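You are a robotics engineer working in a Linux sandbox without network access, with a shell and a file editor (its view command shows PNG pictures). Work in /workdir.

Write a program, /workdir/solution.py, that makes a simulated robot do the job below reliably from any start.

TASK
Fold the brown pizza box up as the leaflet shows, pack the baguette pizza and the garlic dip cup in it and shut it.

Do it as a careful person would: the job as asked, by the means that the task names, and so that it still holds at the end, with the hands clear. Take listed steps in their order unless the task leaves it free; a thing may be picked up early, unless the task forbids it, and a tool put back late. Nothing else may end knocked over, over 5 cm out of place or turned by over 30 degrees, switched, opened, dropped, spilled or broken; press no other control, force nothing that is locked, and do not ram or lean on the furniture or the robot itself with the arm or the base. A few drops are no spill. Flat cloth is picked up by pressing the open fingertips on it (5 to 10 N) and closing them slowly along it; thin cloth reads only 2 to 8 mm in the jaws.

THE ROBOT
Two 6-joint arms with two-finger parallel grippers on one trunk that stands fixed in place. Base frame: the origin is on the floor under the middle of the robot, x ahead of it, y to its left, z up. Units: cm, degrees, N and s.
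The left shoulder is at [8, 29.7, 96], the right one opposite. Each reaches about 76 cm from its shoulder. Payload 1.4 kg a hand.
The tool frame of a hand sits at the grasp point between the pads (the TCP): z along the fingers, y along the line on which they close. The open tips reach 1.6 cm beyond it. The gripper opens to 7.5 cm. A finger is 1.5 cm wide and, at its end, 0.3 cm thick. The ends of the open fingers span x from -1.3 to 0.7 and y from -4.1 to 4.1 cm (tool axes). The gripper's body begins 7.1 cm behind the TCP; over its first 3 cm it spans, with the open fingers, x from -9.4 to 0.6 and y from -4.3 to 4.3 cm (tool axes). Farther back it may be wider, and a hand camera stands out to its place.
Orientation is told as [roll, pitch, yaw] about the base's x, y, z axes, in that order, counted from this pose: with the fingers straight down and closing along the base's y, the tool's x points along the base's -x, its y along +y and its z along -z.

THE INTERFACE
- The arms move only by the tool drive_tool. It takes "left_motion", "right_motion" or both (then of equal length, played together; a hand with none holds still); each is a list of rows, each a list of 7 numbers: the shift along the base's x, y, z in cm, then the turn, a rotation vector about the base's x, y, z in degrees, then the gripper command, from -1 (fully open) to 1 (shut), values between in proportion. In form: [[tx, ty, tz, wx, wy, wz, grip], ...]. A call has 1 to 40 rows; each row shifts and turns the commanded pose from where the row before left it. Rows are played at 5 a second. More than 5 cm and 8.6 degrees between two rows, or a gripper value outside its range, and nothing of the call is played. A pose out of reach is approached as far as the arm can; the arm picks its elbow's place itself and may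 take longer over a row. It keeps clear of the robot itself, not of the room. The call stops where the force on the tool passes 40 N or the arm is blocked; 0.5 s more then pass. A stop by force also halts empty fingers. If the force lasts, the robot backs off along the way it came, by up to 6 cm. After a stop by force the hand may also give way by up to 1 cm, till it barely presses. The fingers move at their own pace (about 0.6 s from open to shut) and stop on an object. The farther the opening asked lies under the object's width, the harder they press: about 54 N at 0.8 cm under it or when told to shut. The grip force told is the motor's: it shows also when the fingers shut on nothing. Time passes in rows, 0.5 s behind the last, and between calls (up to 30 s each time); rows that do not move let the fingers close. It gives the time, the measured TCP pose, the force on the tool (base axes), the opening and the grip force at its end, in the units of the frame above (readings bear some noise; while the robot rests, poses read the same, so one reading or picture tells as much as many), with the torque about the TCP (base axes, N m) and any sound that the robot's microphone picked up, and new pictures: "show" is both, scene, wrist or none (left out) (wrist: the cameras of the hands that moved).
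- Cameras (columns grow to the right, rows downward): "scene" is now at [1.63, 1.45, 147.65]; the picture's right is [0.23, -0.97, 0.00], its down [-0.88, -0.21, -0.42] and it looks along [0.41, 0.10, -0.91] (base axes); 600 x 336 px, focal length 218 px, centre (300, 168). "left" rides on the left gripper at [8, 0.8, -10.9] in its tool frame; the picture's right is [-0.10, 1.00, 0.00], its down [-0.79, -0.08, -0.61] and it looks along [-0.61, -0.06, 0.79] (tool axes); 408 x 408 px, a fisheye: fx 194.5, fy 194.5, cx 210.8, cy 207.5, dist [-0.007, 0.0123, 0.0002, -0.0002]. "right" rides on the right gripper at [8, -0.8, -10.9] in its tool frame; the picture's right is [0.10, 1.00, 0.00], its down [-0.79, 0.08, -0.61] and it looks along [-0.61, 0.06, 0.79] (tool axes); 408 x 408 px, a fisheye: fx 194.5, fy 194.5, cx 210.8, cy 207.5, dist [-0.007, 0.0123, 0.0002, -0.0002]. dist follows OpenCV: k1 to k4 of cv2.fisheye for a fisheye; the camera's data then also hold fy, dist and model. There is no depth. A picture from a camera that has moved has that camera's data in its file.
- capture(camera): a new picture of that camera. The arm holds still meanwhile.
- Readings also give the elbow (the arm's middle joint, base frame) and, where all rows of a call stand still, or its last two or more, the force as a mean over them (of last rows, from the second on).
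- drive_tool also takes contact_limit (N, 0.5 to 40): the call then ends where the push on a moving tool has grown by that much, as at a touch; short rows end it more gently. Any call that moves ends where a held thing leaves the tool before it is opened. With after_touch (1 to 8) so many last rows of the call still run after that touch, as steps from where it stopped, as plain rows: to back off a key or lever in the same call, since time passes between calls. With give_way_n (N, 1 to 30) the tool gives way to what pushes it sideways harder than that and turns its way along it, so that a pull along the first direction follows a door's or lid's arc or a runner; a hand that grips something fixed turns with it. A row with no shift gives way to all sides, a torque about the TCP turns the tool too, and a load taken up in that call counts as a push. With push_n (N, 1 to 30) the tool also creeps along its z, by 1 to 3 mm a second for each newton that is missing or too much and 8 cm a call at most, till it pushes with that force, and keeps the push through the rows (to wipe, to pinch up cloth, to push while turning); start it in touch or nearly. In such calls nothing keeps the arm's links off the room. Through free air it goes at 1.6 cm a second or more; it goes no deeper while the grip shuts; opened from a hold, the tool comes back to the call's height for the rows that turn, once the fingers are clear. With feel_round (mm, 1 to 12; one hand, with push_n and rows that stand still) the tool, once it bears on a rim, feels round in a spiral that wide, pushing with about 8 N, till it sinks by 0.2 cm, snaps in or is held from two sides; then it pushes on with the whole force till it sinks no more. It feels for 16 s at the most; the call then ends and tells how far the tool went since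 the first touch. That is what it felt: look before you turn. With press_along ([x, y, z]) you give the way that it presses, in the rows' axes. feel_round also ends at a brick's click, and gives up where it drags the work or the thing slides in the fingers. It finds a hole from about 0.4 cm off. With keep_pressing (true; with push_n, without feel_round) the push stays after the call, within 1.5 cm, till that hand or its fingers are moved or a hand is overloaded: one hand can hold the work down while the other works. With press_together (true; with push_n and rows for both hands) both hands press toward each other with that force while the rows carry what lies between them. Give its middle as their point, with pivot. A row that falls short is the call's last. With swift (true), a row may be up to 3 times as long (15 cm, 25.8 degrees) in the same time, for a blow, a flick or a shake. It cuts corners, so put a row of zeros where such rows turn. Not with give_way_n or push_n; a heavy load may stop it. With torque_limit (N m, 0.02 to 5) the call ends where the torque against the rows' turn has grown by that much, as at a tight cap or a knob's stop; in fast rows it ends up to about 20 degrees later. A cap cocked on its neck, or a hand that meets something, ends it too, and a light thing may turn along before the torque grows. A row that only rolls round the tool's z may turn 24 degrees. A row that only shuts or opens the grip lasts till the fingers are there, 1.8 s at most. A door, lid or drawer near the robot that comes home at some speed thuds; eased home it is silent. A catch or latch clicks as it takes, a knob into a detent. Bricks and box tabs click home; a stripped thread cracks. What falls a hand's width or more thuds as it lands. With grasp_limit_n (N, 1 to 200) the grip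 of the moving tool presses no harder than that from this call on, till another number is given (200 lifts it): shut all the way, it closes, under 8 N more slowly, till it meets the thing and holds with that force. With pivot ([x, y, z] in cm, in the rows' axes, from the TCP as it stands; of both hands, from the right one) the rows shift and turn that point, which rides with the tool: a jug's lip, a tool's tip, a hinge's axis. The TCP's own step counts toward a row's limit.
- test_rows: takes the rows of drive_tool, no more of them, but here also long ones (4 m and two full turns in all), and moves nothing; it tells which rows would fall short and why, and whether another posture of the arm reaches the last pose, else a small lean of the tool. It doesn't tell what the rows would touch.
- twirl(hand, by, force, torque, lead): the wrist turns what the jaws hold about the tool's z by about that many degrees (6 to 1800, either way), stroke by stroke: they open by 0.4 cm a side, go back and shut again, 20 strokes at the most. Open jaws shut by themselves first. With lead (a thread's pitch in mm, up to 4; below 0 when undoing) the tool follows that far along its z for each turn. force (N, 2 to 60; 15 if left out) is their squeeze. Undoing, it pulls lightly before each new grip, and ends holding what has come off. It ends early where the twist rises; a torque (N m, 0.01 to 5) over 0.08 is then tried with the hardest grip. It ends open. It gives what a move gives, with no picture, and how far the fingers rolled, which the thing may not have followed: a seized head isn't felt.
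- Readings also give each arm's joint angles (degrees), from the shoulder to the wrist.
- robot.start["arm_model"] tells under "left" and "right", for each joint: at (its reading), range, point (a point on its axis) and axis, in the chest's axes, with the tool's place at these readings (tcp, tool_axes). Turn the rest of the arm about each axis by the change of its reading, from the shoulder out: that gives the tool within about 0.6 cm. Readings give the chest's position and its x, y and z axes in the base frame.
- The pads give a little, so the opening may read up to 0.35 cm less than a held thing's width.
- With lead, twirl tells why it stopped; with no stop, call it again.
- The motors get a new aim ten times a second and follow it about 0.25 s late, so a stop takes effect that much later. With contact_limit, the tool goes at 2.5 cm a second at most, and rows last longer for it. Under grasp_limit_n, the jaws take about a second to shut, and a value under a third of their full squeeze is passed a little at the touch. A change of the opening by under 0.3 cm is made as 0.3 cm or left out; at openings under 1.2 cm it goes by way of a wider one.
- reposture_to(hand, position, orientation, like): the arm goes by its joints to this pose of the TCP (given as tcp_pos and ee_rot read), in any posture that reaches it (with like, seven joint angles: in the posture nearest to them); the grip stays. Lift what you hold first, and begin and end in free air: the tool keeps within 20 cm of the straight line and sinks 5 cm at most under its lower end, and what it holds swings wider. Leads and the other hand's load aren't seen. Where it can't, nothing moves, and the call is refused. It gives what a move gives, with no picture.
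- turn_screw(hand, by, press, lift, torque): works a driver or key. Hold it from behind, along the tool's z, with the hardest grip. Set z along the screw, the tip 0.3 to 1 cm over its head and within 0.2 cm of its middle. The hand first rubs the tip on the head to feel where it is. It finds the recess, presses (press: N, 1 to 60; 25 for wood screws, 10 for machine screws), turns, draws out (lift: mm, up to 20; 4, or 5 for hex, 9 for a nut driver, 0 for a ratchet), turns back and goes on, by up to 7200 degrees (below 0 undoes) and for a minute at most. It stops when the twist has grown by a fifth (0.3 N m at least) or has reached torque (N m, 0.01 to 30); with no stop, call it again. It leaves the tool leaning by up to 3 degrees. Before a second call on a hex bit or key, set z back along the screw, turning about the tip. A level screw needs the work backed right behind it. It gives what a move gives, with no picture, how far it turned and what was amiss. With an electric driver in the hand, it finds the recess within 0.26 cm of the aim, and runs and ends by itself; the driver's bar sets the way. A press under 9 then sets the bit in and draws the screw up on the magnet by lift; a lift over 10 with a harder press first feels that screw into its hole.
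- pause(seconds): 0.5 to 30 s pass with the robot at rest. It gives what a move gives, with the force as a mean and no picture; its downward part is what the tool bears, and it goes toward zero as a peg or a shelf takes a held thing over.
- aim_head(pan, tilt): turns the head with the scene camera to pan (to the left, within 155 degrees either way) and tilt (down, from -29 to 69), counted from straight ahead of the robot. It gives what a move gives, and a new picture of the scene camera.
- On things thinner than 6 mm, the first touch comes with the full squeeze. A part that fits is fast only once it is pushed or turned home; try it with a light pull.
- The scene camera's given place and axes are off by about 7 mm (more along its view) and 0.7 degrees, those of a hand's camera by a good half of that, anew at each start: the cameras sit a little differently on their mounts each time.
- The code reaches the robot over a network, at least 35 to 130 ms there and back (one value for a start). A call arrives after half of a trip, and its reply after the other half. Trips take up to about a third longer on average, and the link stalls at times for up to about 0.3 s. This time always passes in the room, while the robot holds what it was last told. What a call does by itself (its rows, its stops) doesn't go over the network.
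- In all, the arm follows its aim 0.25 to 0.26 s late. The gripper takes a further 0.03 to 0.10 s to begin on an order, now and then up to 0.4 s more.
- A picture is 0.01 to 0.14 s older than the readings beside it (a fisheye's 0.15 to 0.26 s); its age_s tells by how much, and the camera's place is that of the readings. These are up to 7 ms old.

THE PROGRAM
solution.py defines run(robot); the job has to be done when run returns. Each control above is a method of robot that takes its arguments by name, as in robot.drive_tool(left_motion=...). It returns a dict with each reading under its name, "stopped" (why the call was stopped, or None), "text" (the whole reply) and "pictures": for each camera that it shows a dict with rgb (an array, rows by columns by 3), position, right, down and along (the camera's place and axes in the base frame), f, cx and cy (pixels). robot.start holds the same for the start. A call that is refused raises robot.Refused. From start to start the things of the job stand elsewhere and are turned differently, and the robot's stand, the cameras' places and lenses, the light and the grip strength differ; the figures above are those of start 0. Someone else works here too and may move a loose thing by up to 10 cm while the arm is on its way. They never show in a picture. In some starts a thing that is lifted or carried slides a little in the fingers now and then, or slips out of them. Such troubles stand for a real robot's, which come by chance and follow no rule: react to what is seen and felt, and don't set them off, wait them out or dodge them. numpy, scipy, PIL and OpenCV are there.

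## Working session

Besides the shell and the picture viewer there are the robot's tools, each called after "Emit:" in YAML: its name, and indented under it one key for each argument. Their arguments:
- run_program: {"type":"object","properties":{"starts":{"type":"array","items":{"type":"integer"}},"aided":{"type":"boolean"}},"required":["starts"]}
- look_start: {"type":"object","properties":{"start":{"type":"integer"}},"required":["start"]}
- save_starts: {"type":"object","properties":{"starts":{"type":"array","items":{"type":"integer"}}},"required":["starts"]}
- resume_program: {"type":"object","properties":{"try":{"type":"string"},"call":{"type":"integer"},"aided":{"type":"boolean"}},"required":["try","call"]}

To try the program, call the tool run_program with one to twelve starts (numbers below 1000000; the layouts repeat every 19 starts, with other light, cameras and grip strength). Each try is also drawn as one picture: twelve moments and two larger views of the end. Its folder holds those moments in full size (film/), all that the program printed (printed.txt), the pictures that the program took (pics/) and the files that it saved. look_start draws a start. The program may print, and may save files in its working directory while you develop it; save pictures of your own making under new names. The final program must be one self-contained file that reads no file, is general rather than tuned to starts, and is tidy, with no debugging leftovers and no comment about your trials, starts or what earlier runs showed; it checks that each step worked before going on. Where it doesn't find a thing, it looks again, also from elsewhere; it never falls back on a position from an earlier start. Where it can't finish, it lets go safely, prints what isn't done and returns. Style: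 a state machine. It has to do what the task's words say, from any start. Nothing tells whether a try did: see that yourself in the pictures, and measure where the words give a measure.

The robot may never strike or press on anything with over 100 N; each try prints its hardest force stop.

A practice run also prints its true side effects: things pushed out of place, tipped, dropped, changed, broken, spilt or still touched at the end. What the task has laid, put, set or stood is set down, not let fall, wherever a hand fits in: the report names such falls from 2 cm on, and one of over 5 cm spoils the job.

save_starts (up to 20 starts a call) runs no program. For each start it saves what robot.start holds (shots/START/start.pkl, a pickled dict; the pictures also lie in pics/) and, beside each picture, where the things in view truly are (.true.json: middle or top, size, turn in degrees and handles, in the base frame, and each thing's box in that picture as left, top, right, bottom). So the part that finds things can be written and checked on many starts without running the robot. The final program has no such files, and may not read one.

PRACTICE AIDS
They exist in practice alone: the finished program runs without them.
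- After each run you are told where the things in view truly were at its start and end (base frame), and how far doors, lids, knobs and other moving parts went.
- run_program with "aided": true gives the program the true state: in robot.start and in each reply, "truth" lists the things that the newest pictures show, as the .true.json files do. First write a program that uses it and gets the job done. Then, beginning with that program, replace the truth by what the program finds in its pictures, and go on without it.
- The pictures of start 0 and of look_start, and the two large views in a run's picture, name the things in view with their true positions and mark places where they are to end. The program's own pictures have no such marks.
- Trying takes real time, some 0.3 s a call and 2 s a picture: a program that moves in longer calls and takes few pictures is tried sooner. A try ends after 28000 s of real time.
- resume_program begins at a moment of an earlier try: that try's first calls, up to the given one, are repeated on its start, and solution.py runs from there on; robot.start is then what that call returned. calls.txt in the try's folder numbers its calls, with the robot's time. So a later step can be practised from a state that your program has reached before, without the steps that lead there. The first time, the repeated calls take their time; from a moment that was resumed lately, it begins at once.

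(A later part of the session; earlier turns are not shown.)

Emit:
run_program:
  starts: [71,72,73,74,75,76,77,78,79,80,81,88]
  aided: true

```text
start 71: the program ran to its end; ended at 1359 s after 553 calls; force stops 0; side effects: none; picture: runs/085_start71/film.png
truly, at the start (base frame, cm): brown pizza box middle [42.3, 7.5, 74.1], turned 5.0 degrees; baguette pizza middle [42.9, -18.7, 75.3], turned 151.0 degrees; brown pizza box inside top [42.3, 7.6, 74.3], turned 5.0 degrees; garlic dip cup middle [59.8, -13.9, 75.4], turned -13.0 degrees; brown pizza box left side middle [31.2, 6.5, 74.1], turned to 0.0 degrees (shut 90.0, open 0.0); brown pizza box left back ear middle [30.2, 18.1, 74.1], turned to 0.0 degrees (shut 90.0, open 0.0); brown pizza box back wall middle [41.3, 19.2, 74.1], turned to -0.0 degrees (shut 90.0, open 0.0); brown pizza box left front ear middle [32.2, -5.4, 74.1], turned to -0.0 degrees (shut 90.0, open 0.0); brown pizza box inner wall middle [43.8, -9.1, 74.1], turned to 0.0 degrees (shut 90.0, open 0.0); brown pizza box left lid wing middle [30.1, 29.7, 74.1], turned to 0.0 degrees (shut 90.0, open 0.0); brown pizza box front wall middle [43.4, -4.2, 74.1], turned to -0.0 degrees (shut 90.0, open 0.0); brown pizza box wall top middle [43.6, -6.7, 74.1], turned to 0.0 degrees (shut 90.0, open 0.0); brown pizza box lid middle [40.4, 30.3, 74.1], turned to 0.0 degrees (shut 90.0, open 0.0); brown pizza box right side middle [53.5, 8.4, 74.1], turned to 0.0 degrees (shut 90.0, open 0.0); brown pizza box right back ear middle [52.5, 20.1, 74.1], turned to 0.0 degrees (shut 90.0, open 0.0); brown pizza box right front ear middle [54.5, -3.4, 74.1], turned to -0.0 degrees (shut 90.0, open 0.0)
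truly, at the end (base frame, cm): brown pizza box middle [39.5, 18.6, 74.1], turned 12.0 degrees; baguette pizza middle [40.2, 15.7, 75.6], turned -148.0 degrees; brown pizza box inside top [39.5, 18.8, 74.3], turned 12.0 degrees; garlic dip cup middle [34.6, 21.9, 75.7], turned -1.0 degrees; brown pizza box lid flap middle [38.5, 23.6, 95.7], turned to 38.6 degrees (shut 90.0, open 0.0); brown pizza box lid middle [37.6, 27.7, 86.2], turned to 54.7 degrees (shut 90.0, open 0.0); brown pizza box left lid wing middle [29.5, 24.3, 86.0], turned to 90.9 degrees (shut 90.0, open 0.0); brown pizza box right lid wing middle [46.4, 27.9, 86.0], turned to 88.2 degrees (shut 90.0, open 0.0); brown pizza box left back ear middle [31.1, 26.3, 76.3], turned to 88.9 degrees (shut 90.0, open 0.0); brown pizza box back wall middle [37.3, 29.3, 75.9], turned to 53.4 degrees (shut 90.0, open 0.0); brown pizza box left side middle [30.6, 16.8, 76.3], turned to 88.9 degrees (shut 90.0, open 0.0)
truly, parts that move: brown pizza box left side turns from 90 (shut) to 0 (open) degrees: 0 at the start, 0 to 148.5 on the way, 88.9 at the end; brown pizza box left back ear turns from 90 (shut) to 0 (open) degrees: 0 at the start, -35.6 to 170 on the way, 88.9 at the end; brown pizza box back wall turns from 90 (shut) to 0 (open) degrees: -0 at the start, -0.1 to 90.6 on the way, 53.4 at the end; brown pizza box left front ear turns from 90 (shut) to 0 (open) degrees: -0 at the start, -35.6 to 152.4 on the way, 89.5 at the end; brown pizza box inner wall turns from 90 (shut) to 0 (open) degrees: 0 at the start, -0.1 to 109 on the way, 98.9 at the end; brown pizza box left lid wing turns from 90 (shut) to 0 (open) degrees: 0 at the start, 0 to 157.1 on the way, 90.9 at the end; brown pizza box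 front wall turns from 90 (shut) to 0 (open) degrees: -0 at the start, -0 to 90.9 on the way, 89.4 at the end; brown pizza box wall top turns from 90 (shut) to 0 (open) degrees: 0 at the start, 0 to 98 on the way, 80 at the end

start 72: the program ran to its end; ended at 2102 s after 823 calls; force stops 1, the hardest at 112 N; side effects: none; picture: runs/085_start72/film.png
truly, at the start (base frame, cm): brown pizza box middle [38.2, 20.7, 74.1], turned 2.0 degrees; baguette pizza middle [28.8, -8.0, 75.3], turned -141.0 degrees; brown pizza box inside top [38.2, 20.9, 74.3], turned 2.0 degrees; garlic dip cup middle [46.4, -4.7, 75.4], turned -157.0 degrees; brown pizza box left back ear middle [26.5, 31.9, 74.1], turned to 0.0 degrees (shut 90.0, open 0.0); brown pizza box left side middle [27.0, 20.3, 74.1], turned to 0.0 degrees (shut 90.0, open 0.0); brown pizza box back wall middle [37.7, 32.4, 74.1], turned to -0.0 degrees (shut 90.0, open 0.0); brown pizza box left lid wing middle [27.0, 43.5, 74.1], turned to 0.0 degrees (shut 90.0, open 0.0); brown pizza box left front ear middle [27.4, 8.3, 74.1], turned to -0.0 degrees (shut 90.0, open 0.0); brown pizza box lid middle [37.3, 43.6, 74.1], turned to 0.0 degrees (shut 90.0, open 0.0); brown pizza box front wall middle [38.6, 9.0, 74.1], turned to -0.0 degrees (shut 90.0, open 0.0); brown pizza box right back ear middle [48.9, 32.8, 74.1], turned to 0.0 degrees (shut 90.0, open 0.0); brown pizza box right side middle [49.4, 21.1, 74.1], turned to 0.0 degrees (shut 90.0, open 0.0); brown pizza box wall top middle [38.7, 6.5, 74.1], turned to 0.0 degrees (shut 90.0, open 0.0); brown pizza box inner wall middle [38.8, 4.0, 74.1], turned to 0.0 degrees (shut 90.0, open 0.0); brown pizza box right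 lid wing middle [47.5, 44.3, 74.1], turned to 0.0 degrees (shut 90.0, open 0.0)
truly, at the end (base frame, cm): brown pizza box middle [40.8, 20.9, 74.1], turned 16.0 degrees; brown pizza box inside top [40.8, 21.1, 74.3], turned 16.0 degrees; brown pizza box left back ear middle [31.9, 27.8, 76.3], turned to 92.6 degrees (shut 90.0, open 0.0); brown pizza box back wall middle [38.1, 30.1, 76.3], turned to 89.2 degrees (shut 90.0, open 0.0); brown pizza box lid middle [40.7, 21.4, 78.1], turned to 92.9 degrees (shut 90.0, open 0.0); brown pizza box left lid wing middle [32.4, 18.8, 76.4], turned to 88.8 degrees (shut 90.0, open 0.0); brown pizza box left side middle [32.1, 18.4, 76.3], turned to 89.4 degrees (shut 90.0, open 0.0)
truly, parts that move: brown pizza box left back ear turns from 90 (shut) to 0 (open) degrees: 0 at the start, -31.7 to 171.9 on the way, 92.6 at the end; brown pizza box left side turns from 90 (shut) to 0 (open) degrees: 0 at the start, 0 to 149.2 on the way, 89.4 at the end; brown pizza box back wall turns from 90 (shut) to 0 (open) degrees: -0 at the start, -0.1 to 90.6 on the way, 89.2 at the end; brown pizza box left lid wing turns from 90 (shut) to 0 (open) degrees: 0 at the start, 0 to 155.3 on the way, 88.8 at the end; brown pizza box left front ear turns from 90 (shut) to 0 (open) degrees: -0 at the start, -31.1 to 102.9 on the way, 89.5 at the end; brown pizza box lid turns from 90 (shut) to 0 (open) degrees: 0 at the start, -1 to 92.9 on the way, 92.9 at the end; brown pizza box front wall turns from 90 (shut) to 0 (open) degrees: -0 at the start, -5 to 92.2 on the way, 89.5 at the end; brown pizza box right back ear turns from 90 (shut) to 0 (open) degrees: 0 at the start, -46.3 to 163.1 on the way, 89.5 at the end

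start 73: the program ran to its end; ended at 1572 s after 639 calls; force stops 0; side effects: none; picture: runs/085_start73/film.png
truly, at the start (base frame, cm): brown pizza box middle [45.1, 22.1, 74.1], turned 18.0 degrees; baguette pizza middle [49.3, -10.5, 75.3], turned 20.0 degrees; brown pizza box inside top [45.1, 22.2, 74.3], turned 18.0 degrees; garlic dip cup middle [52.3, -1.1, 75.4], turned 179.0 degrees; brown pizza box left back ear middle [30.9, 29.7, 74.1], turned to 0.0 degrees (shut 90.0, open 0.0); brown pizza box back wall middle [41.5, 33.2, 74.1], turned to -0.0 degrees (shut 90.0, open 0.0); brown pizza box left side middle [34.5, 18.6, 74.1], turned to 0.0 degrees (shut 90.0, open 0.0); brown pizza box left lid wing middle [28.2, 41.0, 74.1], turned to 0.0 degrees (shut 90.0, open 0.0); brown pizza box lid middle [38.0, 43.9, 74.1], turned to 0.0 degrees (shut 90.0, open 0.0); brown pizza box right back ear middle [52.2, 36.6, 74.1], turned to 0.0 degrees (shut 90.0, open 0.0); brown pizza box right side middle [55.8, 25.5, 74.1], turned to 0.0 degrees (shut 90.0, open 0.0); brown pizza box right lid wing middle [47.7, 47.3, 74.1], turned to 0.0 degrees (shut 90.0, open 0.0); brown pizza box left front ear middle [38.2, 7.2, 74.1], turned to -0.0 degrees (shut 90.0, open 0.0); brown pizza box front wall middle [48.8, 10.9, 74.1], turned to -0.0 degrees (shut 90.0, open 0.0); brown pizza box lid flap middle [34.7, 54.1, 74.1], turned to 0.0 degrees (shut 90.0, open 0.0); brown pizza box wall top middle [49.5, 8.5, 74.1], turned to 0.0 degrees (shut 90.0, open 0.0)
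truly, at the end (base frame, cm): brown pizza box middle [39.1, 18.5, 74.1], turned 3.0 degrees; brown pizza box inside top [39.1, 18.7, 74.3], turned 3.0 degrees; brown pizza box left back ear middle [32.0, 27.4, 76.3], turned to 90.8 degrees (shut 90.0, open 0.0); brown pizza box back wall middle [38.6, 28.1, 76.3], turned to 88.9 degrees (shut 90.0, open 0.0); brown pizza box left lid wing middle [30.5, 18.4, 76.4], turned to 89.1 degrees (shut 90.0, open 0.0); brown pizza box left side middle [30.0, 18.1, 76.3], turned to 89.4 degrees (shut 90.0, open 0.0); brown pizza box lid middle [39.1, 19.1, 78.1], turned to 93.2 degrees (shut 90.0, open 0.0)
truly, parts that move: brown pizza box left back ear turns from 90 (shut) to 0 (open) degrees: 0 at the start, -39.7 to 168.1 on the way, 90.8 at the end; brown pizza box back wall turns from 90 (shut) to 0 (open) degrees: -0 at the start, -0.1 to 90.6 on the way, 88.9 at the end; brown pizza box left side turns from 90 (shut) to 0 (open) degrees: 0 at the start, 0 to 149.4 on the way, 89.4 at the end; brown pizza box left lid wing turns from 90 (shut) to 0 (open) degrees: 0 at the start, 0 to 155.4 on the way, 89.1 at the end; brown pizza box lid turns from 90 (shut) to 0 (open) degrees: 0 at the start, -0.8 to 93.2 on the way, 93.2 at the end; brown pizza box right back ear turns from 90 (shut) to 0 (open) degrees: 0 at the start, -27.9 to 158.7 on the way, 91.9 at the end; brown pizza box right side turns from 90 (shut) to 0 (open) degrees: 0 at the start, 0 to 146.6 on the way, 89.4 at the end; brown pizza box right lid wing turns from 90 (shut) to 0 (open) degrees: 0 at the start, 0 to 156.5 on the way, 91.6 at the end

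start 74: the program ran to its end; ended at 1525 s after 613 calls; force stops 0; side effects: none; picture: runs/085_start74/film.png
truly, at the start (base frame, cm): brown pizza box middle [42.3, 20.7, 74.1], turned 12.0 degrees; baguette pizza middle [34.1, -9.8, 75.3], turned 177.0 degrees; brown pizza box inside top [42.3, 20.9, 74.3], turned 12.0 degrees; garlic dip cup middle [59.6, -11.3, 75.4], turned -24.0 degrees; brown pizza box left back ear middle [29.0, 29.9, 74.1], turned to 0.0 degrees (shut 90.0, open 0.0); brown pizza box left side middle [31.3, 18.5, 74.1], turned to 0.0 degrees (shut 90.0, open 0.0); brown pizza box back wall middle [40.0, 32.2, 74.1], turned to -0.0 degrees (shut 90.0, open 0.0); brown pizza box left lid wing middle [27.6, 41.4, 74.1], turned to 0.0 degrees (shut 90.0, open 0.0); brown pizza box left front ear middle [33.7, 6.8, 74.1], turned to -0.0 degrees (shut 90.0, open 0.0); brown pizza box lid middle [37.7, 43.2, 74.1], turned to 0.0 degrees (shut 90.0, open 0.0); brown pizza box front wall middle [44.6, 9.2, 74.1], turned to -0.0 degrees (shut 90.0, open 0.0); brown pizza box right back ear middle [50.9, 34.4, 74.1], turned to 0.0 degrees (shut 90.0, open 0.0); brown pizza box right side middle [53.3, 22.9, 74.1], turned to 0.0 degrees (shut 90.0, open 0.0); brown pizza box wall top middle [45.1, 6.8, 74.1], turned to 0.0 degrees (shut 90.0, open 0.0); brown pizza box inner wall middle [45.6, 4.4, 74.1], turned to 0.0 degrees (shut 90.0, open 0.0); brown pizza box right lid wing middle [47.7, 45.5, 74.1], turned to 0.0 degrees (shut 90.0, open 0.0)
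truly, at the end (base frame, cm): brown pizza box inside top [38.1, 14.5, 74.3], turned 8.0 degrees; brown pizza box back wall middle [36.8, 23.8, 76.3], turned to 89.0 degrees (shut 90.0, open 0.0)
truly, parts that move: brown pizza box left back ear turns from 90 (shut) to 0 (open) degrees: 0 at the start, -32.2 to 169.3 on the way, 92 at the end; brown pizza box left side turns from 90 (shut) to 0 (open) degrees: 0 at the start, 0 to 147.7 on the way, 89.4 at the end; brown pizza box back wall turns from 90 (shut) to 0 (open) degrees: -0 at the start, -0.1 to 90.7 on the way, 89 at the end; brown pizza box left lid wing turns from 90 (shut) to 0 (open) degrees: 0 at the start, 0 to 158.9 on the way, 91 at the end; brown pizza box left front ear turns from 90 (shut) to 0 (open) degrees: -0 at the start, -32.2 to 153.5 on the way, 89.5 at the end; brown pizza box lid turns from 90 (shut) to 0 (open) degrees: 0 at the start, -0.6 to 93.1 on the way, 93.1 at the end; brown pizza box front wall turns from 90 (shut) to 0 (open) degrees: -0 at the start, -0.1 to 90.7 on the way, 89.4 at the end; brown pizza box right back ear turns from 90 (shut) to 0 (open) degrees: 0 at the start, -30.8 to 172 on the way, 91.9 at the end

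start 75: the program ran to its end; ended at 1452 s after 585 calls; force stops 0; side effects: none; picture: runs/085_start75/film.png
truly, at the start (base frame, cm): brown pizza box middle [51.8, 13.3, 74.1], turned 23.0 degrees; baguette pizza middle [61.2, -16.0, 75.3], turned -153.0 degrees; brown pizza box inside top [51.7, 13.5, 74.3], turned 23.0 degrees; garlic dip cup middle [42.5, -14.6, 75.4], turned -89.0 degrees; brown pizza box lid flap middle [38.5, 44.3, 74.1], turned to 0.0 degrees (shut 90.0, open 0.0); brown pizza box left lid wing middle [33.2, 30.6, 74.1], turned to 0.0 degrees (shut 90.0, open 0.0); brown pizza box lid middle [42.7, 34.4, 74.1], turned to 0.0 degrees (shut 90.0, open 0.0); brown pizza box right lid wing middle [52.0, 38.7, 74.1], turned to 0.0 degrees (shut 90.0, open 0.0); brown pizza box left back ear middle [36.9, 19.6, 74.1], turned to 0.0 degrees (shut 90.0, open 0.0); brown pizza box back wall middle [47.1, 24.1, 74.1], turned to -0.0 degrees (shut 90.0, open 0.0); brown pizza box right back ear middle [57.4, 28.4, 74.1], turned to 0.0 degrees (shut 90.0, open 0.0)
truly, at the end (base frame, cm): brown pizza box middle [44.9, 17.6, 74.1], turned 1.0 degrees; brown pizza box inside top [44.9, 17.8, 74.3], turned 1.0 degrees; brown pizza box left back ear middle [38.0, 26.6, 76.3], turned to 92.0 degrees (shut 90.0, open 0.0); brown pizza box back wall middle [44.6, 27.2, 76.3], turned to 88.9 degrees (shut 90.0, open 0.0)
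truly, parts that move: brown pizza box lid flap turns from 90 (shut) to 0 (open) degrees: 0 at the start, 0 to 126.5 on the way, 86.8 at the end; brown pizza box left lid wing turns from 90 (shut) to 0 (open) degrees: 0 at the start, 0 to 154.7 on the way, 88.7 at the end; brown pizza box lid turns from 90 (shut) to 0 (open) degrees: 0 at the start, -0.8 to 93.2 on the way, 93.2 at the end; brown pizza box right lid wing turns from 90 (shut) to 0 (open) degrees: 0 at the start, 0 to 152.8 on the way, 88.2 at the end; brown pizza box left back ear turns from 90 (shut) to 0 (open) degrees: 0 at the start, -41.4 to 172 on the way, 92 at the end; brown pizza box back wall turns from 90 (shut) to 0 (open) degrees: -0 at the start, -0.1 to 90.6 on the way, 88.9 at the end; brown pizza box right back ear turns from 90 (shut) to 0 (open) degrees: 0 at the start, -27.9 to 157.2 on the way, 91.9 at the end; brown pizza box right side turns from 90 (shut) to 0 (open) degrees: 0 at the start, 0 to 146.5 on the way, 89.4 at the end

start 76: the program ran to its end; ended at 1503 s after 615 calls; force stops 0; side effects: none; picture: runs/085_start76/film.png
truly, at the start (base frame, cm): brown pizza box middle [40.0, 25.4, 74.1], turned -15.0 degrees; baguette pizza middle [43.1, -3.2, 75.3], turned -5.0 degrees; brown pizza box inside top [40.0, 25.6, 74.3], turned -15.0 degrees; garlic dip cup middle [61.0, 14.1, 75.4], turned 53.0 degrees; brown pizza box left side middle [29.2, 28.3, 74.1], turned to 0.0 degrees (shut 90.0, open 0.0); brown pizza box left back ear middle [32.2, 39.6, 74.1], turned to 0.0 degrees (shut 90.0, open 0.0); brown pizza box back wall middle [43.0, 36.7, 74.1], turned to -0.0 degrees (shut 90.0, open 0.0); brown pizza box left front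 ear middle [26.1, 16.8, 74.1], turned to -0.0 degrees (shut 90.0, open 0.0); brown pizza box front wall middle [37.0, 14.1, 74.1], turned to -0.0 degrees (shut 90.0, open 0.0); brown pizza box wall top middle [36.3, 11.7, 74.1], turned to 0.0 degrees (shut 90.0, open 0.0); brown pizza box right side middle [50.8, 22.5, 74.1], turned to 0.0 degrees (shut 90.0, open 0.0); brown pizza box left lid wing middle [36.1, 50.5, 74.1], turned to 0.0 degrees (shut 90.0, open 0.0); brown pizza box inner wall middle [35.7, 9.3, 74.1], turned to 0.0 degrees (shut 90.0, open 0.0); brown pizza box right back ear middle [53.8, 33.8, 74.1], turned to 0.0 degrees (shut 90.0, open 0.0); brown pizza box lid middle [45.9, 47.6, 74.1], turned to 0.0 degrees (shut 90.0, open 0.0); brown pizza box right front ear middle [47.7, 11.0, 74.1], turned to -0.0 degrees (shut 90.0, open 0.0)
truly, at the end (base frame, cm): brown pizza box middle [40.4, 16.1, 74.1], turned -1.0 degrees; brown pizza box inside top [40.4, 16.3, 74.3], turned -1.0 degrees; brown pizza box left back ear middle [33.9, 25.3, 76.3], turned to 93.1 degrees (shut 90.0, open 0.0); brown pizza box back wall middle [40.6, 25.7, 76.3], turned to 89.6 degrees (shut 90.0, open 0.0); brown pizza box left lid wing middle [31.8, 16.5, 76.4], turned to 90.2 degrees (shut 90.0, open 0.0); brown pizza box left side middle [31.3, 16.2, 76.3], turned to 89.4 degrees (shut 90.0, open 0.0)
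truly, parts that move: brown pizza box left side turns from 90 (shut) to 0 (open) degrees: 0 at the start, 0 to 149.7 on the way, 89.4 at the end; brown pizza box left back ear turns from 90 (shut) to 0 (open) degrees: 0 at the start, -40.9 to 170 on the way, 93.1 at the end; brown pizza box back wall turns from 90 (shut) to 0 (open) degrees: -0 at the start, -0.1 to 90.7 on the way, 89.6 at the end; brown pizza box left front ear turns from 90 (shut) to 0 (open) degrees: -0 at the start, -40.9 to 155 on the way, 89.5 at the end; brown pizza box front wall turns from 90 (shut) to 0 (open) degrees: -0 at the start, -0.1 to 91 on the way, 89.4 at the end; brown pizza box wall top turns from 90 (shut) to 0 (open) degrees: 0 at the start, 0 to 97.3 on the way, 80.5 at the end; brown pizza box right side turns from 90 (shut) to 0 (open) degrees: 0 at the start, 0 to 146.8 on the way, 89.4 at the end; brown pizza box left lid wing turns from 90 (shut) to 0 (open) degrees: 0 at the start, 0 to 157.7 on the way, 90.2 at the end

start 77: the program ran to its end; ended at 722 s after 282 calls; force stops 0; side effects: none; picture: runs/085_start77/film.png
truly, at the start (base frame, cm): brown pizza box middle [48.4, 15.7, 74.1], turned -8.0 degrees; baguette pizza middle [40.5, -15.4, 75.3], turned 47.0 degrees; brown pizza box inside top [48.5, 15.9, 74.3], turned -8.0 degrees; garlic dip cup middle [66.9, -14.9, 75.4], turned 3.0 degrees; brown pizza box left lid wing middle [41.6, 40.1, 74.1], turned to 0.0 degrees (shut 90.0, open 0.0); brown pizza box lid flap middle [53.2, 49.0, 74.1], turned to 0.0 degrees (shut 90.0, open 0.0); brown pizza box lid middle [51.7, 38.4, 74.1], turned to 0.0 degrees (shut 90.0, open 0.0); brown pizza box left back ear middle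 [39.0, 28.8, 74.1], turned to 0.0 degrees (shut 90.0, open 0.0); brown pizza box back wall middle [50.1, 27.3, 74.1], turned to -0.0 degrees (shut 90.0, open 0.0); brown pizza box right lid wing middle [61.9, 37.2, 74.1], turned to 0.0 degrees (shut 90.0, open 0.0); folded green t-shirt middle [54.2, 85.8, 76.9], turned -89.0 degrees; folded green t-shirt middle [54.9, 86.1, 74.9], turned -91.0 degrees; brown pizza box left side middle [37.3, 17.3, 74.1], turned to 0.0 degrees (shut 90.0, open 0.0)
truly, at the end (base frame, cm): brown pizza box middle [40.2, 16.7, 74.2], turned -4.0 degrees; baguette pizza middle [41.9, -17.9, 75.3], turned -1.0 degrees; brown pizza box inside top [40.2, 16.9, 74.3], turned -4.0 degrees; garlic dip cup middle [66.9, -14.9, 75.4], turned 3.0 degrees; brown pizza box left lid wing middle [31.8, 40.7, 74.2], turned to 0.0 degrees (shut 90.0, open 0.0); brown pizza box lid flap middle [42.8, 50.3, 74.2], turned to 0.0 degrees (shut 90.0, open 0.0); brown pizza box left back ear middle [30.4, 29.2, 75.4], turned to -3.9 degrees (shut 90.0, open 0.0); brown pizza box lid middle [42.0, 39.6, 74.2], turned to -0.0 degrees (shut 90.0, open 0.0); brown pizza box back wall middle [41.1, 28.4, 74.2], turned to -0.0 degrees (shut 90.0, open 0.0); brown pizza box right lid wing middle [52.3, 39.1, 74.2], turned to 0.0 degrees (shut 90.0, open 0.0); brown pizza box left side middle [29.5, 17.6, 75.5], turned to 39.9 degrees (shut 90.0, open 0.0)
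truly, parts that move: brown pizza box left lid wing turns from 90 (shut) to 0 (open) degrees: 0 at the start, 0 to 0 on the way, 0 at the end; brown pizza box lid flap turns from 90 (shut) to 0 (open) degrees: 0 at the start, 0 to 0 on the way, 0 at the end; brown pizza box lid turns from 90 (shut) to 0 (open) degrees: 0 at the start, 0 to 0 on the way, -0 at the end; brown pizza box left back ear turns from 90 (shut) to 0 (open) degrees: 0 at the start, -42.8 to 0.1 on the way, -3.9 at the end; brown pizza box back wall turns from 90 (shut) to 0 (open) degrees: -0 at the start, -0 to 0.1 on the way, -0 at the end; brown pizza box right lid wing turns from 90 (shut) to 0 (open) degrees: 0 at the start, 0 to 0 on the way, 0 at the end; brown pizza box left side turns from 90 (shut) to 0 (open) degrees: 0 at the start, 0 to 150.2 on the way, 39.9 at the end; brown pizza box right back ear turns from 90 (shut) to 0 (open) degrees: 0 at the start, -30.5 to 0.1 on the way, -10.9 at the end

start 78: the program ran to its end; ended at 1906 s after 724 calls; force stops 0; side effects: none; picture: runs/085_start78/film.png
truly, at the start (base frame, cm): brown pizza box middle [39.1, 21.7, 74.1], turned 15.0 degrees; baguette pizza middle [30.0, -1.8, 75.3], turned -38.0 degrees; brown pizza box inside top [39.1, 21.8, 74.3], turned 15.0 degrees; garlic dip cup middle [57.3, -10.7, 75.4], turned -122.0 degrees; brown pizza box left side middle [28.3, 18.8, 74.1], turned to 0.0 degrees (shut 90.0, open 0.0); brown pizza box front wall middle [42.1, 10.3, 74.1], turned to -0.0 degrees (shut 90.0, open 0.0); brown pizza box left front ear middle [31.3, 7.3, 74.1], turned to -0.0 degrees (shut 90.0, open 0.0); brown pizza box wall top middle [42.8, 7.9, 74.1], turned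 to 0.0 degrees (shut 90.0, open 0.0); brown pizza box back wall middle [36.2, 33.0, 74.1], turned to -0.0 degrees (shut 90.0, open 0.0); brown pizza box left back ear middle [25.4, 30.1, 74.1], turned to 0.0 degrees (shut 90.0, open 0.0); brown pizza box inner wall middle [43.4, 5.6, 74.1], turned to 0.0 degrees (shut 90.0, open 0.0); brown pizza box right side middle [50.0, 24.5, 74.1], turned to 0.0 degrees (shut 90.0, open 0.0); brown pizza box right front ear middle [53.0, 13.0, 74.1], turned to -0.0 degrees (shut 90.0, open 0.0); brown pizza box right back ear middle [47.0, 35.8, 74.1], turned to 0.0 degrees (shut 90.0, open 0.0); brown pizza box lid middle [33.3, 43.8, 74.1], turned to 0.0 degrees (shut 90.0, open 0.0); brown pizza box left lid wing middle [23.3, 41.5, 74.1], turned to 0.0 degrees (shut 90.0, open 0.0)
truly, at the end (base frame, cm): brown pizza box middle [40.2, 10.8, 74.1], turned 40.0 degrees; baguette pizza middle [40.8, 10.7, 75.6], turned -102.0 degrees; brown pizza box inside top [40.1, 10.9, 74.3], turned 40.0 degrees; garlic dip cup middle [34.2, 10.3, 75.7], turned -60.0 degrees; brown pizza box lid flap middle [36.2, 15.4, 96.4], turned to -13.6 degrees (shut 90.0, open 0.0); brown pizza box lid middle [34.2, 17.8, 86.2], turned to 55.7 degrees (shut 90.0, open 0.0); brown pizza box back wall middle [33.2, 19.1, 75.9], turned to 53.2 degrees (shut 90.0, open 0.0); brown pizza box left lid wing middle [28.7, 11.0, 85.9], turned to 89.9 degrees (shut 90.0, open 0.0)
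truly, parts that move: brown pizza box left side turns from 90 (shut) to 0 (open) degrees: 0 at the start, 0 to 149.1 on the way, 91.8 at the end; brown pizza box front wall turns from 90 (shut) to 0 (open) degrees: -0 at the start, -0.1 to 90.7 on the way, 89.4 at the end; brown pizza box left front ear turns from 90 (shut) to 0 (open) degrees: -0 at the start, -38.7 to 152.5 on the way, 89.8 at the end; brown pizza box wall top turns from 90 (shut) to 0 (open) degrees: 0 at the start, 0 to 97.3 on the way, 84.5 at the end; brown pizza box back wall turns from 90 (shut) to 0 (open) degrees: -0 at the start, -0.1 to 90.6 on the way, 53.2 at the end; brown pizza box left back ear turns from 90 (shut) to 0 (open) degrees: 0 at the start, -38.7 to 160.8 on the way, 88.5 at the end; brown pizza box inner wall turns from 90 (shut) to 0 (open) degrees: 0 at the start, 0 to 109.6 on the way, 94.5 at the end; brown pizza box right side turns from 90 (shut) to 0 (open) degrees: 0 at the start, 0 to 151 on the way, 91.8 at the end

start 79: the program ran to its end; ended at 1778 s after 698 calls; force stops 0; side effects: none; picture: runs/085_start79/film.png
truly, at the start (base frame, cm): brown pizza box middle [36.3, 5.9, 74.1], turned -15.0 degrees; baguette pizza middle [29.3, -15.7, 75.3], turned -175.0 degrees; brown pizza box inside top [36.3, 6.0, 74.3], turned -15.0 degrees; garlic dip cup middle [60.7, -15.1, 75.4], turned -156.0 degrees; brown pizza box left side middle [25.4, 8.7, 74.1], turned to 0.0 degrees (shut 90.0, open 0.0); brown pizza box inner wall middle [32.1, -10.3, 74.1], turned to 0.0 degrees (shut 90.0, open 0.0); brown pizza box wall top middle [32.7, -7.9, 74.1], turned to 0.0 degrees (shut 90.0, open 0.0); brown pizza box left front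 ear middle [22.4, -2.9, 74.1], turned to -0.0 degrees (shut 90.0, open 0.0); brown pizza box front wall middle [33.3, -5.5, 74.1], turned to -0.0 degrees (shut 90.0, open 0.0); brown pizza box right front ear middle [44.1, -8.5, 74.1], turned to -0.0 degrees (shut 90.0, open 0.0); brown pizza box left back ear middle [28.4, 20.0, 74.1], turned to 0.0 degrees (shut 90.0, open 0.0); brown pizza box back wall middle [39.2, 17.2, 74.1], turned to -0.0 degrees (shut 90.0, open 0.0); brown pizza box right side middle [47.1, 3.0, 74.1], turned to 0.0 degrees (shut 90.0, open 0.0); brown pizza box right back ear middle [50.0, 14.3, 74.1], turned to 0.0 degrees (shut 90.0, open 0.0); brown pizza box left lid wing middle [32.2, 30.9, 74.1], turned to 0.0 degrees (shut 90.0, open 0.0); brown pizza box lid middle [42.1, 28.0, 74.1], turned to 0.0 degrees (shut 90.0, open 0.0)
truly, at the end (base frame, cm): brown pizza box inside top [39.0, 17.5, 74.3], turned 10.0 degrees; brown pizza box back wall middle [37.3, 26.9, 76.3], turned to 87.2 degrees (shut 90.0, open 0.0); brown pizza box lid middle [38.9, 18.1, 78.1], turned to 94.9 degrees (shut 90.0, open 0.0); brown pizza box left lid wing middle [30.4, 16.3, 76.4], turned to 87.6 degrees (shut 90.0, open 0.0); brown pizza box left side middle [30.1, 15.8, 76.3], turned to 89.5 degrees (shut 90.0, open 0.0)
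truly, parts that move: brown pizza box left side turns from 90 (shut) to 0 (open) degrees: 0 at the start, 0 to 150.5 on the way, 89.5 at the end; brown pizza box inner wall turns from 90 (shut) to 0 (open) degrees: 0 at the start, 0 to 109 on the way, 97.2 at the end; brown pizza box wall top turns from 90 (shut) to 0 (open) degrees: 0 at the start, 0 to 98.4 on the way, 81.7 at the end; brown pizza box left front ear turns from 90 (shut) to 0 (open) degrees: -0 at the start, -44.3 to 172 on the way, 89.5 at the end; brown pizza box front wall turns from 90 (shut) to 0 (open) degrees: -0 at the start, -0.1 to 90.7 on the way, 89.4 at the end; brown pizza box right front ear turns from 90 (shut) to 0 (open) degrees: -0 at the start, -44.2 to 159.9 on the way, 89.5 at the end; brown pizza box left back ear turns from 90 (shut) to 0 (open) degrees: 0 at the start, -44.2 to 171.5 on the way, 89.4 at the end; brown pizza box back wall turns from 90 (shut) to 0 (open) degrees: -0 at the start, -0.1 to 90.6 on the way, 87.2 at the end

start 80: the program ran to its end; ended at 1483 s after 604 calls; force stops 0; side effects: none; picture: runs/085_start80/film.png
truly, at the start (base frame, cm): brown pizza box middle [43.1, 31.6, 74.1], turned 9.0 degrees; baguette pizza middle [40.6, -1.4, 75.3], turned 18.0 degrees; brown pizza box inside top [43.1, 31.7, 74.3], turned 9.0 degrees; garlic dip cup middle [59.2, -0.3, 75.4], turned -167.0 degrees; brown pizza box left side middle [32.1, 29.7, 74.1], turned to 0.0 degrees (shut 90.0, open 0.0); brown pizza box left back ear middle [30.2, 41.2, 74.1], turned to 0.0 degrees (shut 90.0, open 0.0); brown pizza box left front ear middle [34.1, 17.9, 74.1], turned to -0.0 degrees (shut 90.0, open 0.0); brown pizza box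 back wall middle [41.2, 43.1, 74.1], turned to -0.0 degrees (shut 90.0, open 0.0); brown pizza box left lid wing middle [29.2, 52.8, 74.1], turned to 0.0 degrees (shut 90.0, open 0.0); brown pizza box front wall middle [45.1, 20.0, 74.1], turned to -0.0 degrees (shut 90.0, open 0.0); brown pizza box wall top middle [45.5, 17.5, 74.1], turned to 0.0 degrees (shut 90.0, open 0.0); brown pizza box lid middle [39.4, 54.2, 74.1], turned to 0.0 degrees (shut 90.0, open 0.0); brown pizza box inner wall middle [45.9, 15.1, 74.1], turned to 0.0 degrees (shut 90.0, open 0.0); brown pizza box right side middle [54.2, 33.4, 74.1], turned to 0.0 degrees (shut 90.0, open 0.0); brown pizza box right back ear middle [52.3, 44.9, 74.1], turned to 0.0 degrees (shut 90.0, open 0.0); brown pizza box right front ear middle [56.2, 21.6, 74.1], turned to -0.0 degrees (shut 90.0, open 0.0)
truly, at the end (base frame, cm): brown pizza box middle [38.6, 18.4, 74.1], turned 8.0 degrees; brown pizza box inside top [38.6, 18.5, 74.3], turned 8.0 degrees; brown pizza box left back ear middle [30.8, 26.5, 76.3], turned to 91.7 degrees (shut 90.0, open 0.0); brown pizza box back wall middle [37.3, 27.9, 76.3], turned to 88.8 degrees (shut 90.0, open 0.0); brown pizza box left lid wing middle [30.0, 17.5, 76.4], turned to 90.3 degrees (shut 90.0, open 0.0); brown pizza box left side middle [29.6, 17.1, 76.3], turned to 89.4 degrees (shut 90.0, open 0.0); brown pizza box lid middle [38.5, 18.9, 78.1], turned to 93.3 degrees (shut 90.0, open 0.0)
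truly, parts that move: brown pizza box left side turns from 90 (shut) to 0 (open) degrees: 0 at the start, 0 to 146.7 on the way, 89.4 at the end; brown pizza box left back ear turns from 90 (shut) to 0 (open) degrees: 0 at the start, -28.1 to 171.9 on the way, 91.7 at the end; brown pizza box left front ear turns from 90 (shut) to 0 (open) degrees: -0 at the start, -28.1 to 154.4 on the way, 89.5 at the end; brown pizza box back wall turns from 90 (shut) to 0 (open) degrees: -0 at the start, -0.1 to 90.6 on the way, 88.8 at the end; brown pizza box left lid wing turns from 90 (shut) to 0 (open) degrees: 0 at the start, 0 to 157 on the way, 90.3 at the end; brown pizza box front wall turns from 90 (shut) to 0 (open) degrees: -0 at the start, -0.1 to 90.9 on the way, 89.4 at the end; brown pizza box wall top turns from 90 (shut) to 0 (open) degrees: 0 at the start, 0 to 97.8 on the way, 80.2 at the end; brown pizza box lid turns from 90 (shut) to 0 (open) degrees: 0 at the start, -0.7 to 93.3 on the way, 93.3 at the end

start 81: the program ran to its end; ended at 1649 s after 648 calls; force stops 0; side effects: none; picture: runs/085_start81/film.png
truly, at the start (base frame, cm): brown pizza box middle [47.3, 13.4, 74.1], turned -17.0 degrees; baguette pizza middle [43.9, -8.3, 75.3], turned 144.0 degrees; brown pizza box inside top [47.4, 13.5, 74.3], turned -17.0 degrees; garlic dip cup middle [64.3, -4.7, 75.4], turned 177.0 degrees; brown pizza box left lid wing middle [44.2, 38.6, 74.1], turned to 0.0 degrees (shut 90.0, open 0.0); brown pizza box left back ear middle [40.0, 27.8, 74.1], turned to 0.0 degrees (shut 90.0, open 0.0); brown pizza box lid middle [54.0, 35.3, 74.1], turned to 0.0 degrees (shut 90.0, open 0.0); brown pizza box lid flap middle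 [57.1, 45.6, 74.1], turned to -0.0 degrees (shut 90.0, open 0.0); brown pizza box left side middle [36.6, 16.6, 74.1], turned to 0.0 degrees (shut 90.0, open 0.0); brown pizza box back wall middle [50.7, 24.6, 74.1], turned to -0.0 degrees (shut 90.0, open 0.0)
truly, at the end (base frame, cm): brown pizza box middle [39.8, 13.6, 74.1], turned -5.0 degrees; brown pizza box inside top [39.8, 13.8, 74.3], turned -5.0 degrees; brown pizza box left back ear middle [34.0, 23.2, 76.3], turned to 93.3 degrees (shut 90.0, open 0.0); brown pizza box back wall middle [40.7, 23.1, 76.3], turned to 89.9 degrees (shut 90.0, open 0.0)
truly, parts that move: brown pizza box left lid wing turns from 90 (shut) to 0 (open) degrees: 0 at the start, 0 to 161.7 on the way, 92.6 at the end; brown pizza box left back ear turns from 90 (shut) to 0 (open) degrees: 0 at the start, -28.4 to 171.4 on the way, 93.3 at the end; brown pizza box lid turns from 90 (shut) to 0 (open) degrees: 0 at the start, -0.8 to 92.2 on the way, 92.2 at the end; brown pizza box lid flap turns from 90 (shut) to 0 (open) degrees: -0 at the start, -0 to 132.3 on the way, 88.1 at the end; brown pizza box left side turns from 90 (shut) to 0 (open) degrees: 0 at the start, 0 to 148.4 on the way, 89.4 at the end; brown pizza box back wall turns from 90 (shut) to 0 (open) degrees: -0 at the start, -0.1 to 90.7 on the way, 89.9 at the end; brown pizza box right back ear turns from 90 (shut) to 0 (open) degrees: 0 at the start, -26.6 to 167 on the way, 93.3 at the end; brown pizza box right lid wing turns from 90 (shut) to 0 (open) degrees: 0 at the start, 0 to 154.4 on the way, 88.8 at the end

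start 88: the program ran to its end; ended at 1556 s after 630 calls; force stops 0; side effects: none; picture: runs/085_start88/film.png
truly, at the start (base frame, cm): brown pizza box middle [48.6, 17.3, 74.1], turned -16.0 degrees; baguette pizza middle [46.9, -7.5, 75.3], turned -160.0 degrees; brown pizza box inside top [48.7, 17.5, 74.3], turned -16.0 degrees; garlic dip cup middle [65.4, 2.3, 75.4], turned 54.0 degrees; brown pizza box left side middle [37.8, 20.4, 74.1], turned to 0.0 degrees (shut 90.0, open 0.0); brown pizza box left front ear middle [34.6, 8.9, 74.1], turned to -0.0 degrees (shut 90.0, open 0.0); brown pizza box left back ear middle [41.1, 31.6, 74.1], turned to 0.0 degrees (shut 90.0, open 0.0); brown pizza box front wall middle [45.4, 6.0, 74.1], turned to -0.0 degrees (shut 90.0, open 0.0); brown pizza box wall top middle [44.8, 3.6, 74.1], turned to 0.0 degrees (shut 90.0, open 0.0); brown pizza box inner wall middle [44.1, 1.3, 74.1], turned to 0.0 degrees (shut 90.0, open 0.0); brown pizza box back wall middle [51.8, 28.6, 74.1], turned to -0.0 degrees (shut 90.0, open 0.0); brown pizza box left lid wing middle [45.1, 42.4, 74.1], turned to 0.0 degrees (shut 90.0, open 0.0); brown pizza box right side middle [59.4, 14.2, 74.1], turned to 0.0 degrees (shut 90.0, open 0.0); brown pizza box right front ear middle [56.1, 2.8, 74.1], turned to -0.0 degrees (shut 90.0, open 0.0); brown pizza box lid middle [54.9, 39.4, 74.1], turned to 0.0 degrees (shut 90.0, open 0.0); brown pizza box right back ear middle [62.6, 25.5, 74.1], turned to 0.0 degrees (shut 90.0, open 0.0)
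truly, at the end (base frame, cm): brown pizza box middle [44.4, 11.8, 74.1], turned 0.0 degrees; brown pizza box inside top [44.4, 12.0, 74.3], turned 0.0 degrees; brown pizza box left back ear middle [37.7, 20.9, 76.3], turned to 92.8 degrees (shut 90.0, open 0.0); brown pizza box back wall middle [44.3, 21.4, 76.3], turned to 89.5 degrees (shut 90.0, open 0.0)
truly, parts that move: brown pizza box left side turns from 90 (shut) to 0 (open) degrees: 0 at the start, 0 to 146.8 on the way, 89.4 at the end; brown pizza box left front ear turns from 90 (shut) to 0 (open) degrees: -0 at the start, -28.4 to 151 on the way, 89.5 at the end; brown pizza box left back ear turns from 90 (shut) to 0 (open) degrees: 0 at the start, -28.4 to 172 on the way, 92.8 at the end; brown pizza box front wall turns from 90 (shut) to 0 (open) degrees: -0 at the start, -0.1 to 91 on the way, 89.4 at the end; brown pizza box wall top turns from 90 (shut) to 0 (open) degrees: 0 at the start, 0 to 97.9 on the way, 82.8 at the end; brown pizza box inner wall turns from 90 (shut) to 0 (open) degrees: 0 at the start, 0 to 109.6 on the way, 96.1 at the end; brown pizza box back wall turns from 90 (shut) to 0 (open) degrees: -0 at the start, -0.1 to 90.6 on the way, 89.5 at the end; brown pizza box left lid wing turns from 90 (shut) to 0 (open) degrees: 0 at the start, 0 to 162.5 on the way, 93.1 at the end
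```

```bash
cd /workdir && ./S 085 | cut -c1-330
```

```text
085_start71 12s 2s 2s 12s [#521 box moved -0.6 2.6 2.0] [#528 box moved 0.4 2.5 8.0] 
    shut: no free way for the left hand 
    shut: no free way for the left hand 
    shut: no free way for the left hand 
    shut: no free way for the left hand 
    shut: no free way for the left hand 
    shut: no free way for the left hand 
    shut: no free way for the left hand 
    shut: no free way for the left hand 
    Not done: shut 
    END t=1354 #553 back=53 wing-=91 lid=55 flap=39 wing+=88
085_start72 [#86 box moved -2.3 0.4 0.0] 13s 
    fold_ears: an ear does not stay in 2s 
    roll_front: the arms cannot reach for the next move 3s [#498 ! stopped in row 5 (right hand): the force on the tool ] 15s 
    END t=2102 #823 back=89 wing-=89 lid=93 wing+=88 flap=87
085_start73 13s 2s [#354 ! left hand out of reach, approached as far as the arm ] 2s 16s [#624 ! left hand out of reach, approached as far as the arm ] 
    END t=1572 #639 back=89 wing-=89 lid=93 wing+=92 flap=87
085_start74 12s 2s 2s 17s 
    END t=1525 #613 back=89 wing-=91 lid=93 wing+=88 flap=87
085_start75 11s 2s 2s 16s 
    END t=1452 #585 flap=87 wing-=89 lid=93 wing+=88 back=89
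085_start76 10s 2s 1s 20s 
    END t=1503 #615 back=90 wing-=90 lid=92 flap=88 wing+=88
085_start77 10s 
    fold_ears: cannot see how the fear- stands 
    fold_ears: cannot see how the fear- stands 
    fold_ears: cannot see how the fear- stands 
    fold_ears: cannot see how the fear- stands 
    fold_ears: cannot see how the fear- stands 
    fold_ears: cannot see how the fear- stands 
    fold_ears: cannot see how the fear- stands 
    fold_ears: cannot see how the fear- stands 
    Not done: fold_ears, roll_front, crease_lid, raise_back, pack, shut 
    END t=722 #282 wing-=0 flap=0 lid=-0 back=-0 wing+=0
085_start78 12s 2s 2s 18s 
    pack: the cup has been moved [#613 box moved -0.4 1.6 1.0] [#620 box moved 0.9 4.6 13.0] [#631 box moved 4.3 -3.4 -26.0] [#632 box moved 1.8 -3.3 -19.0] [#690 box moved 1.3 -2.5 7.0] [#691 box moved -4.7 -5.2 52.0] [#695 box moved -0.9 -0.7 7.0] 
    shut: no free way for the left hand 
    shut: no free way for the left hand 
    shut: no free way for the left hand 
    shut: no free way for the left hand 
    shut: no free way for the left hand 
    shut: no free way for the left hand 
    shut: no free way for the left hand 
    shut: no free way for the left hand 
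    Not done: shut 
    END t=1901 #724 back=53 lid=56 wing-=90 flap=-14 wing+=91
085_start79 13s 2s 3s 16s [#625 ! left hand out of reach, approached as far as the arm ] 
    END t=1777 #698 back=87 wing-=88 lid=95 flap=85 wing+=88
085_start80 15s 2s 2s 13s 
    END t=1483 #604 back=89 wing-=90 lid=93 flap=87 wing+=89
085_start81 12s 2s 2s 17s 
    pack: the baguette is not in the fingers 
    pack: the baguette is not in the fingers 
    END t=1648 #648 wing-=93 lid=92 flap=88 back=90 wing+=89
085_start88 11s 2s 2s [#332 ! left hand out of reach, approached as far as the arm ] [#333 ! left hand out of reach, approached as far as the arm ] [#334 box moved -2.4 1.1 -1.0] 18s 
    END t=1556 #630 back=90 wing-=93 lid=93 wing+=89 flap=88
```

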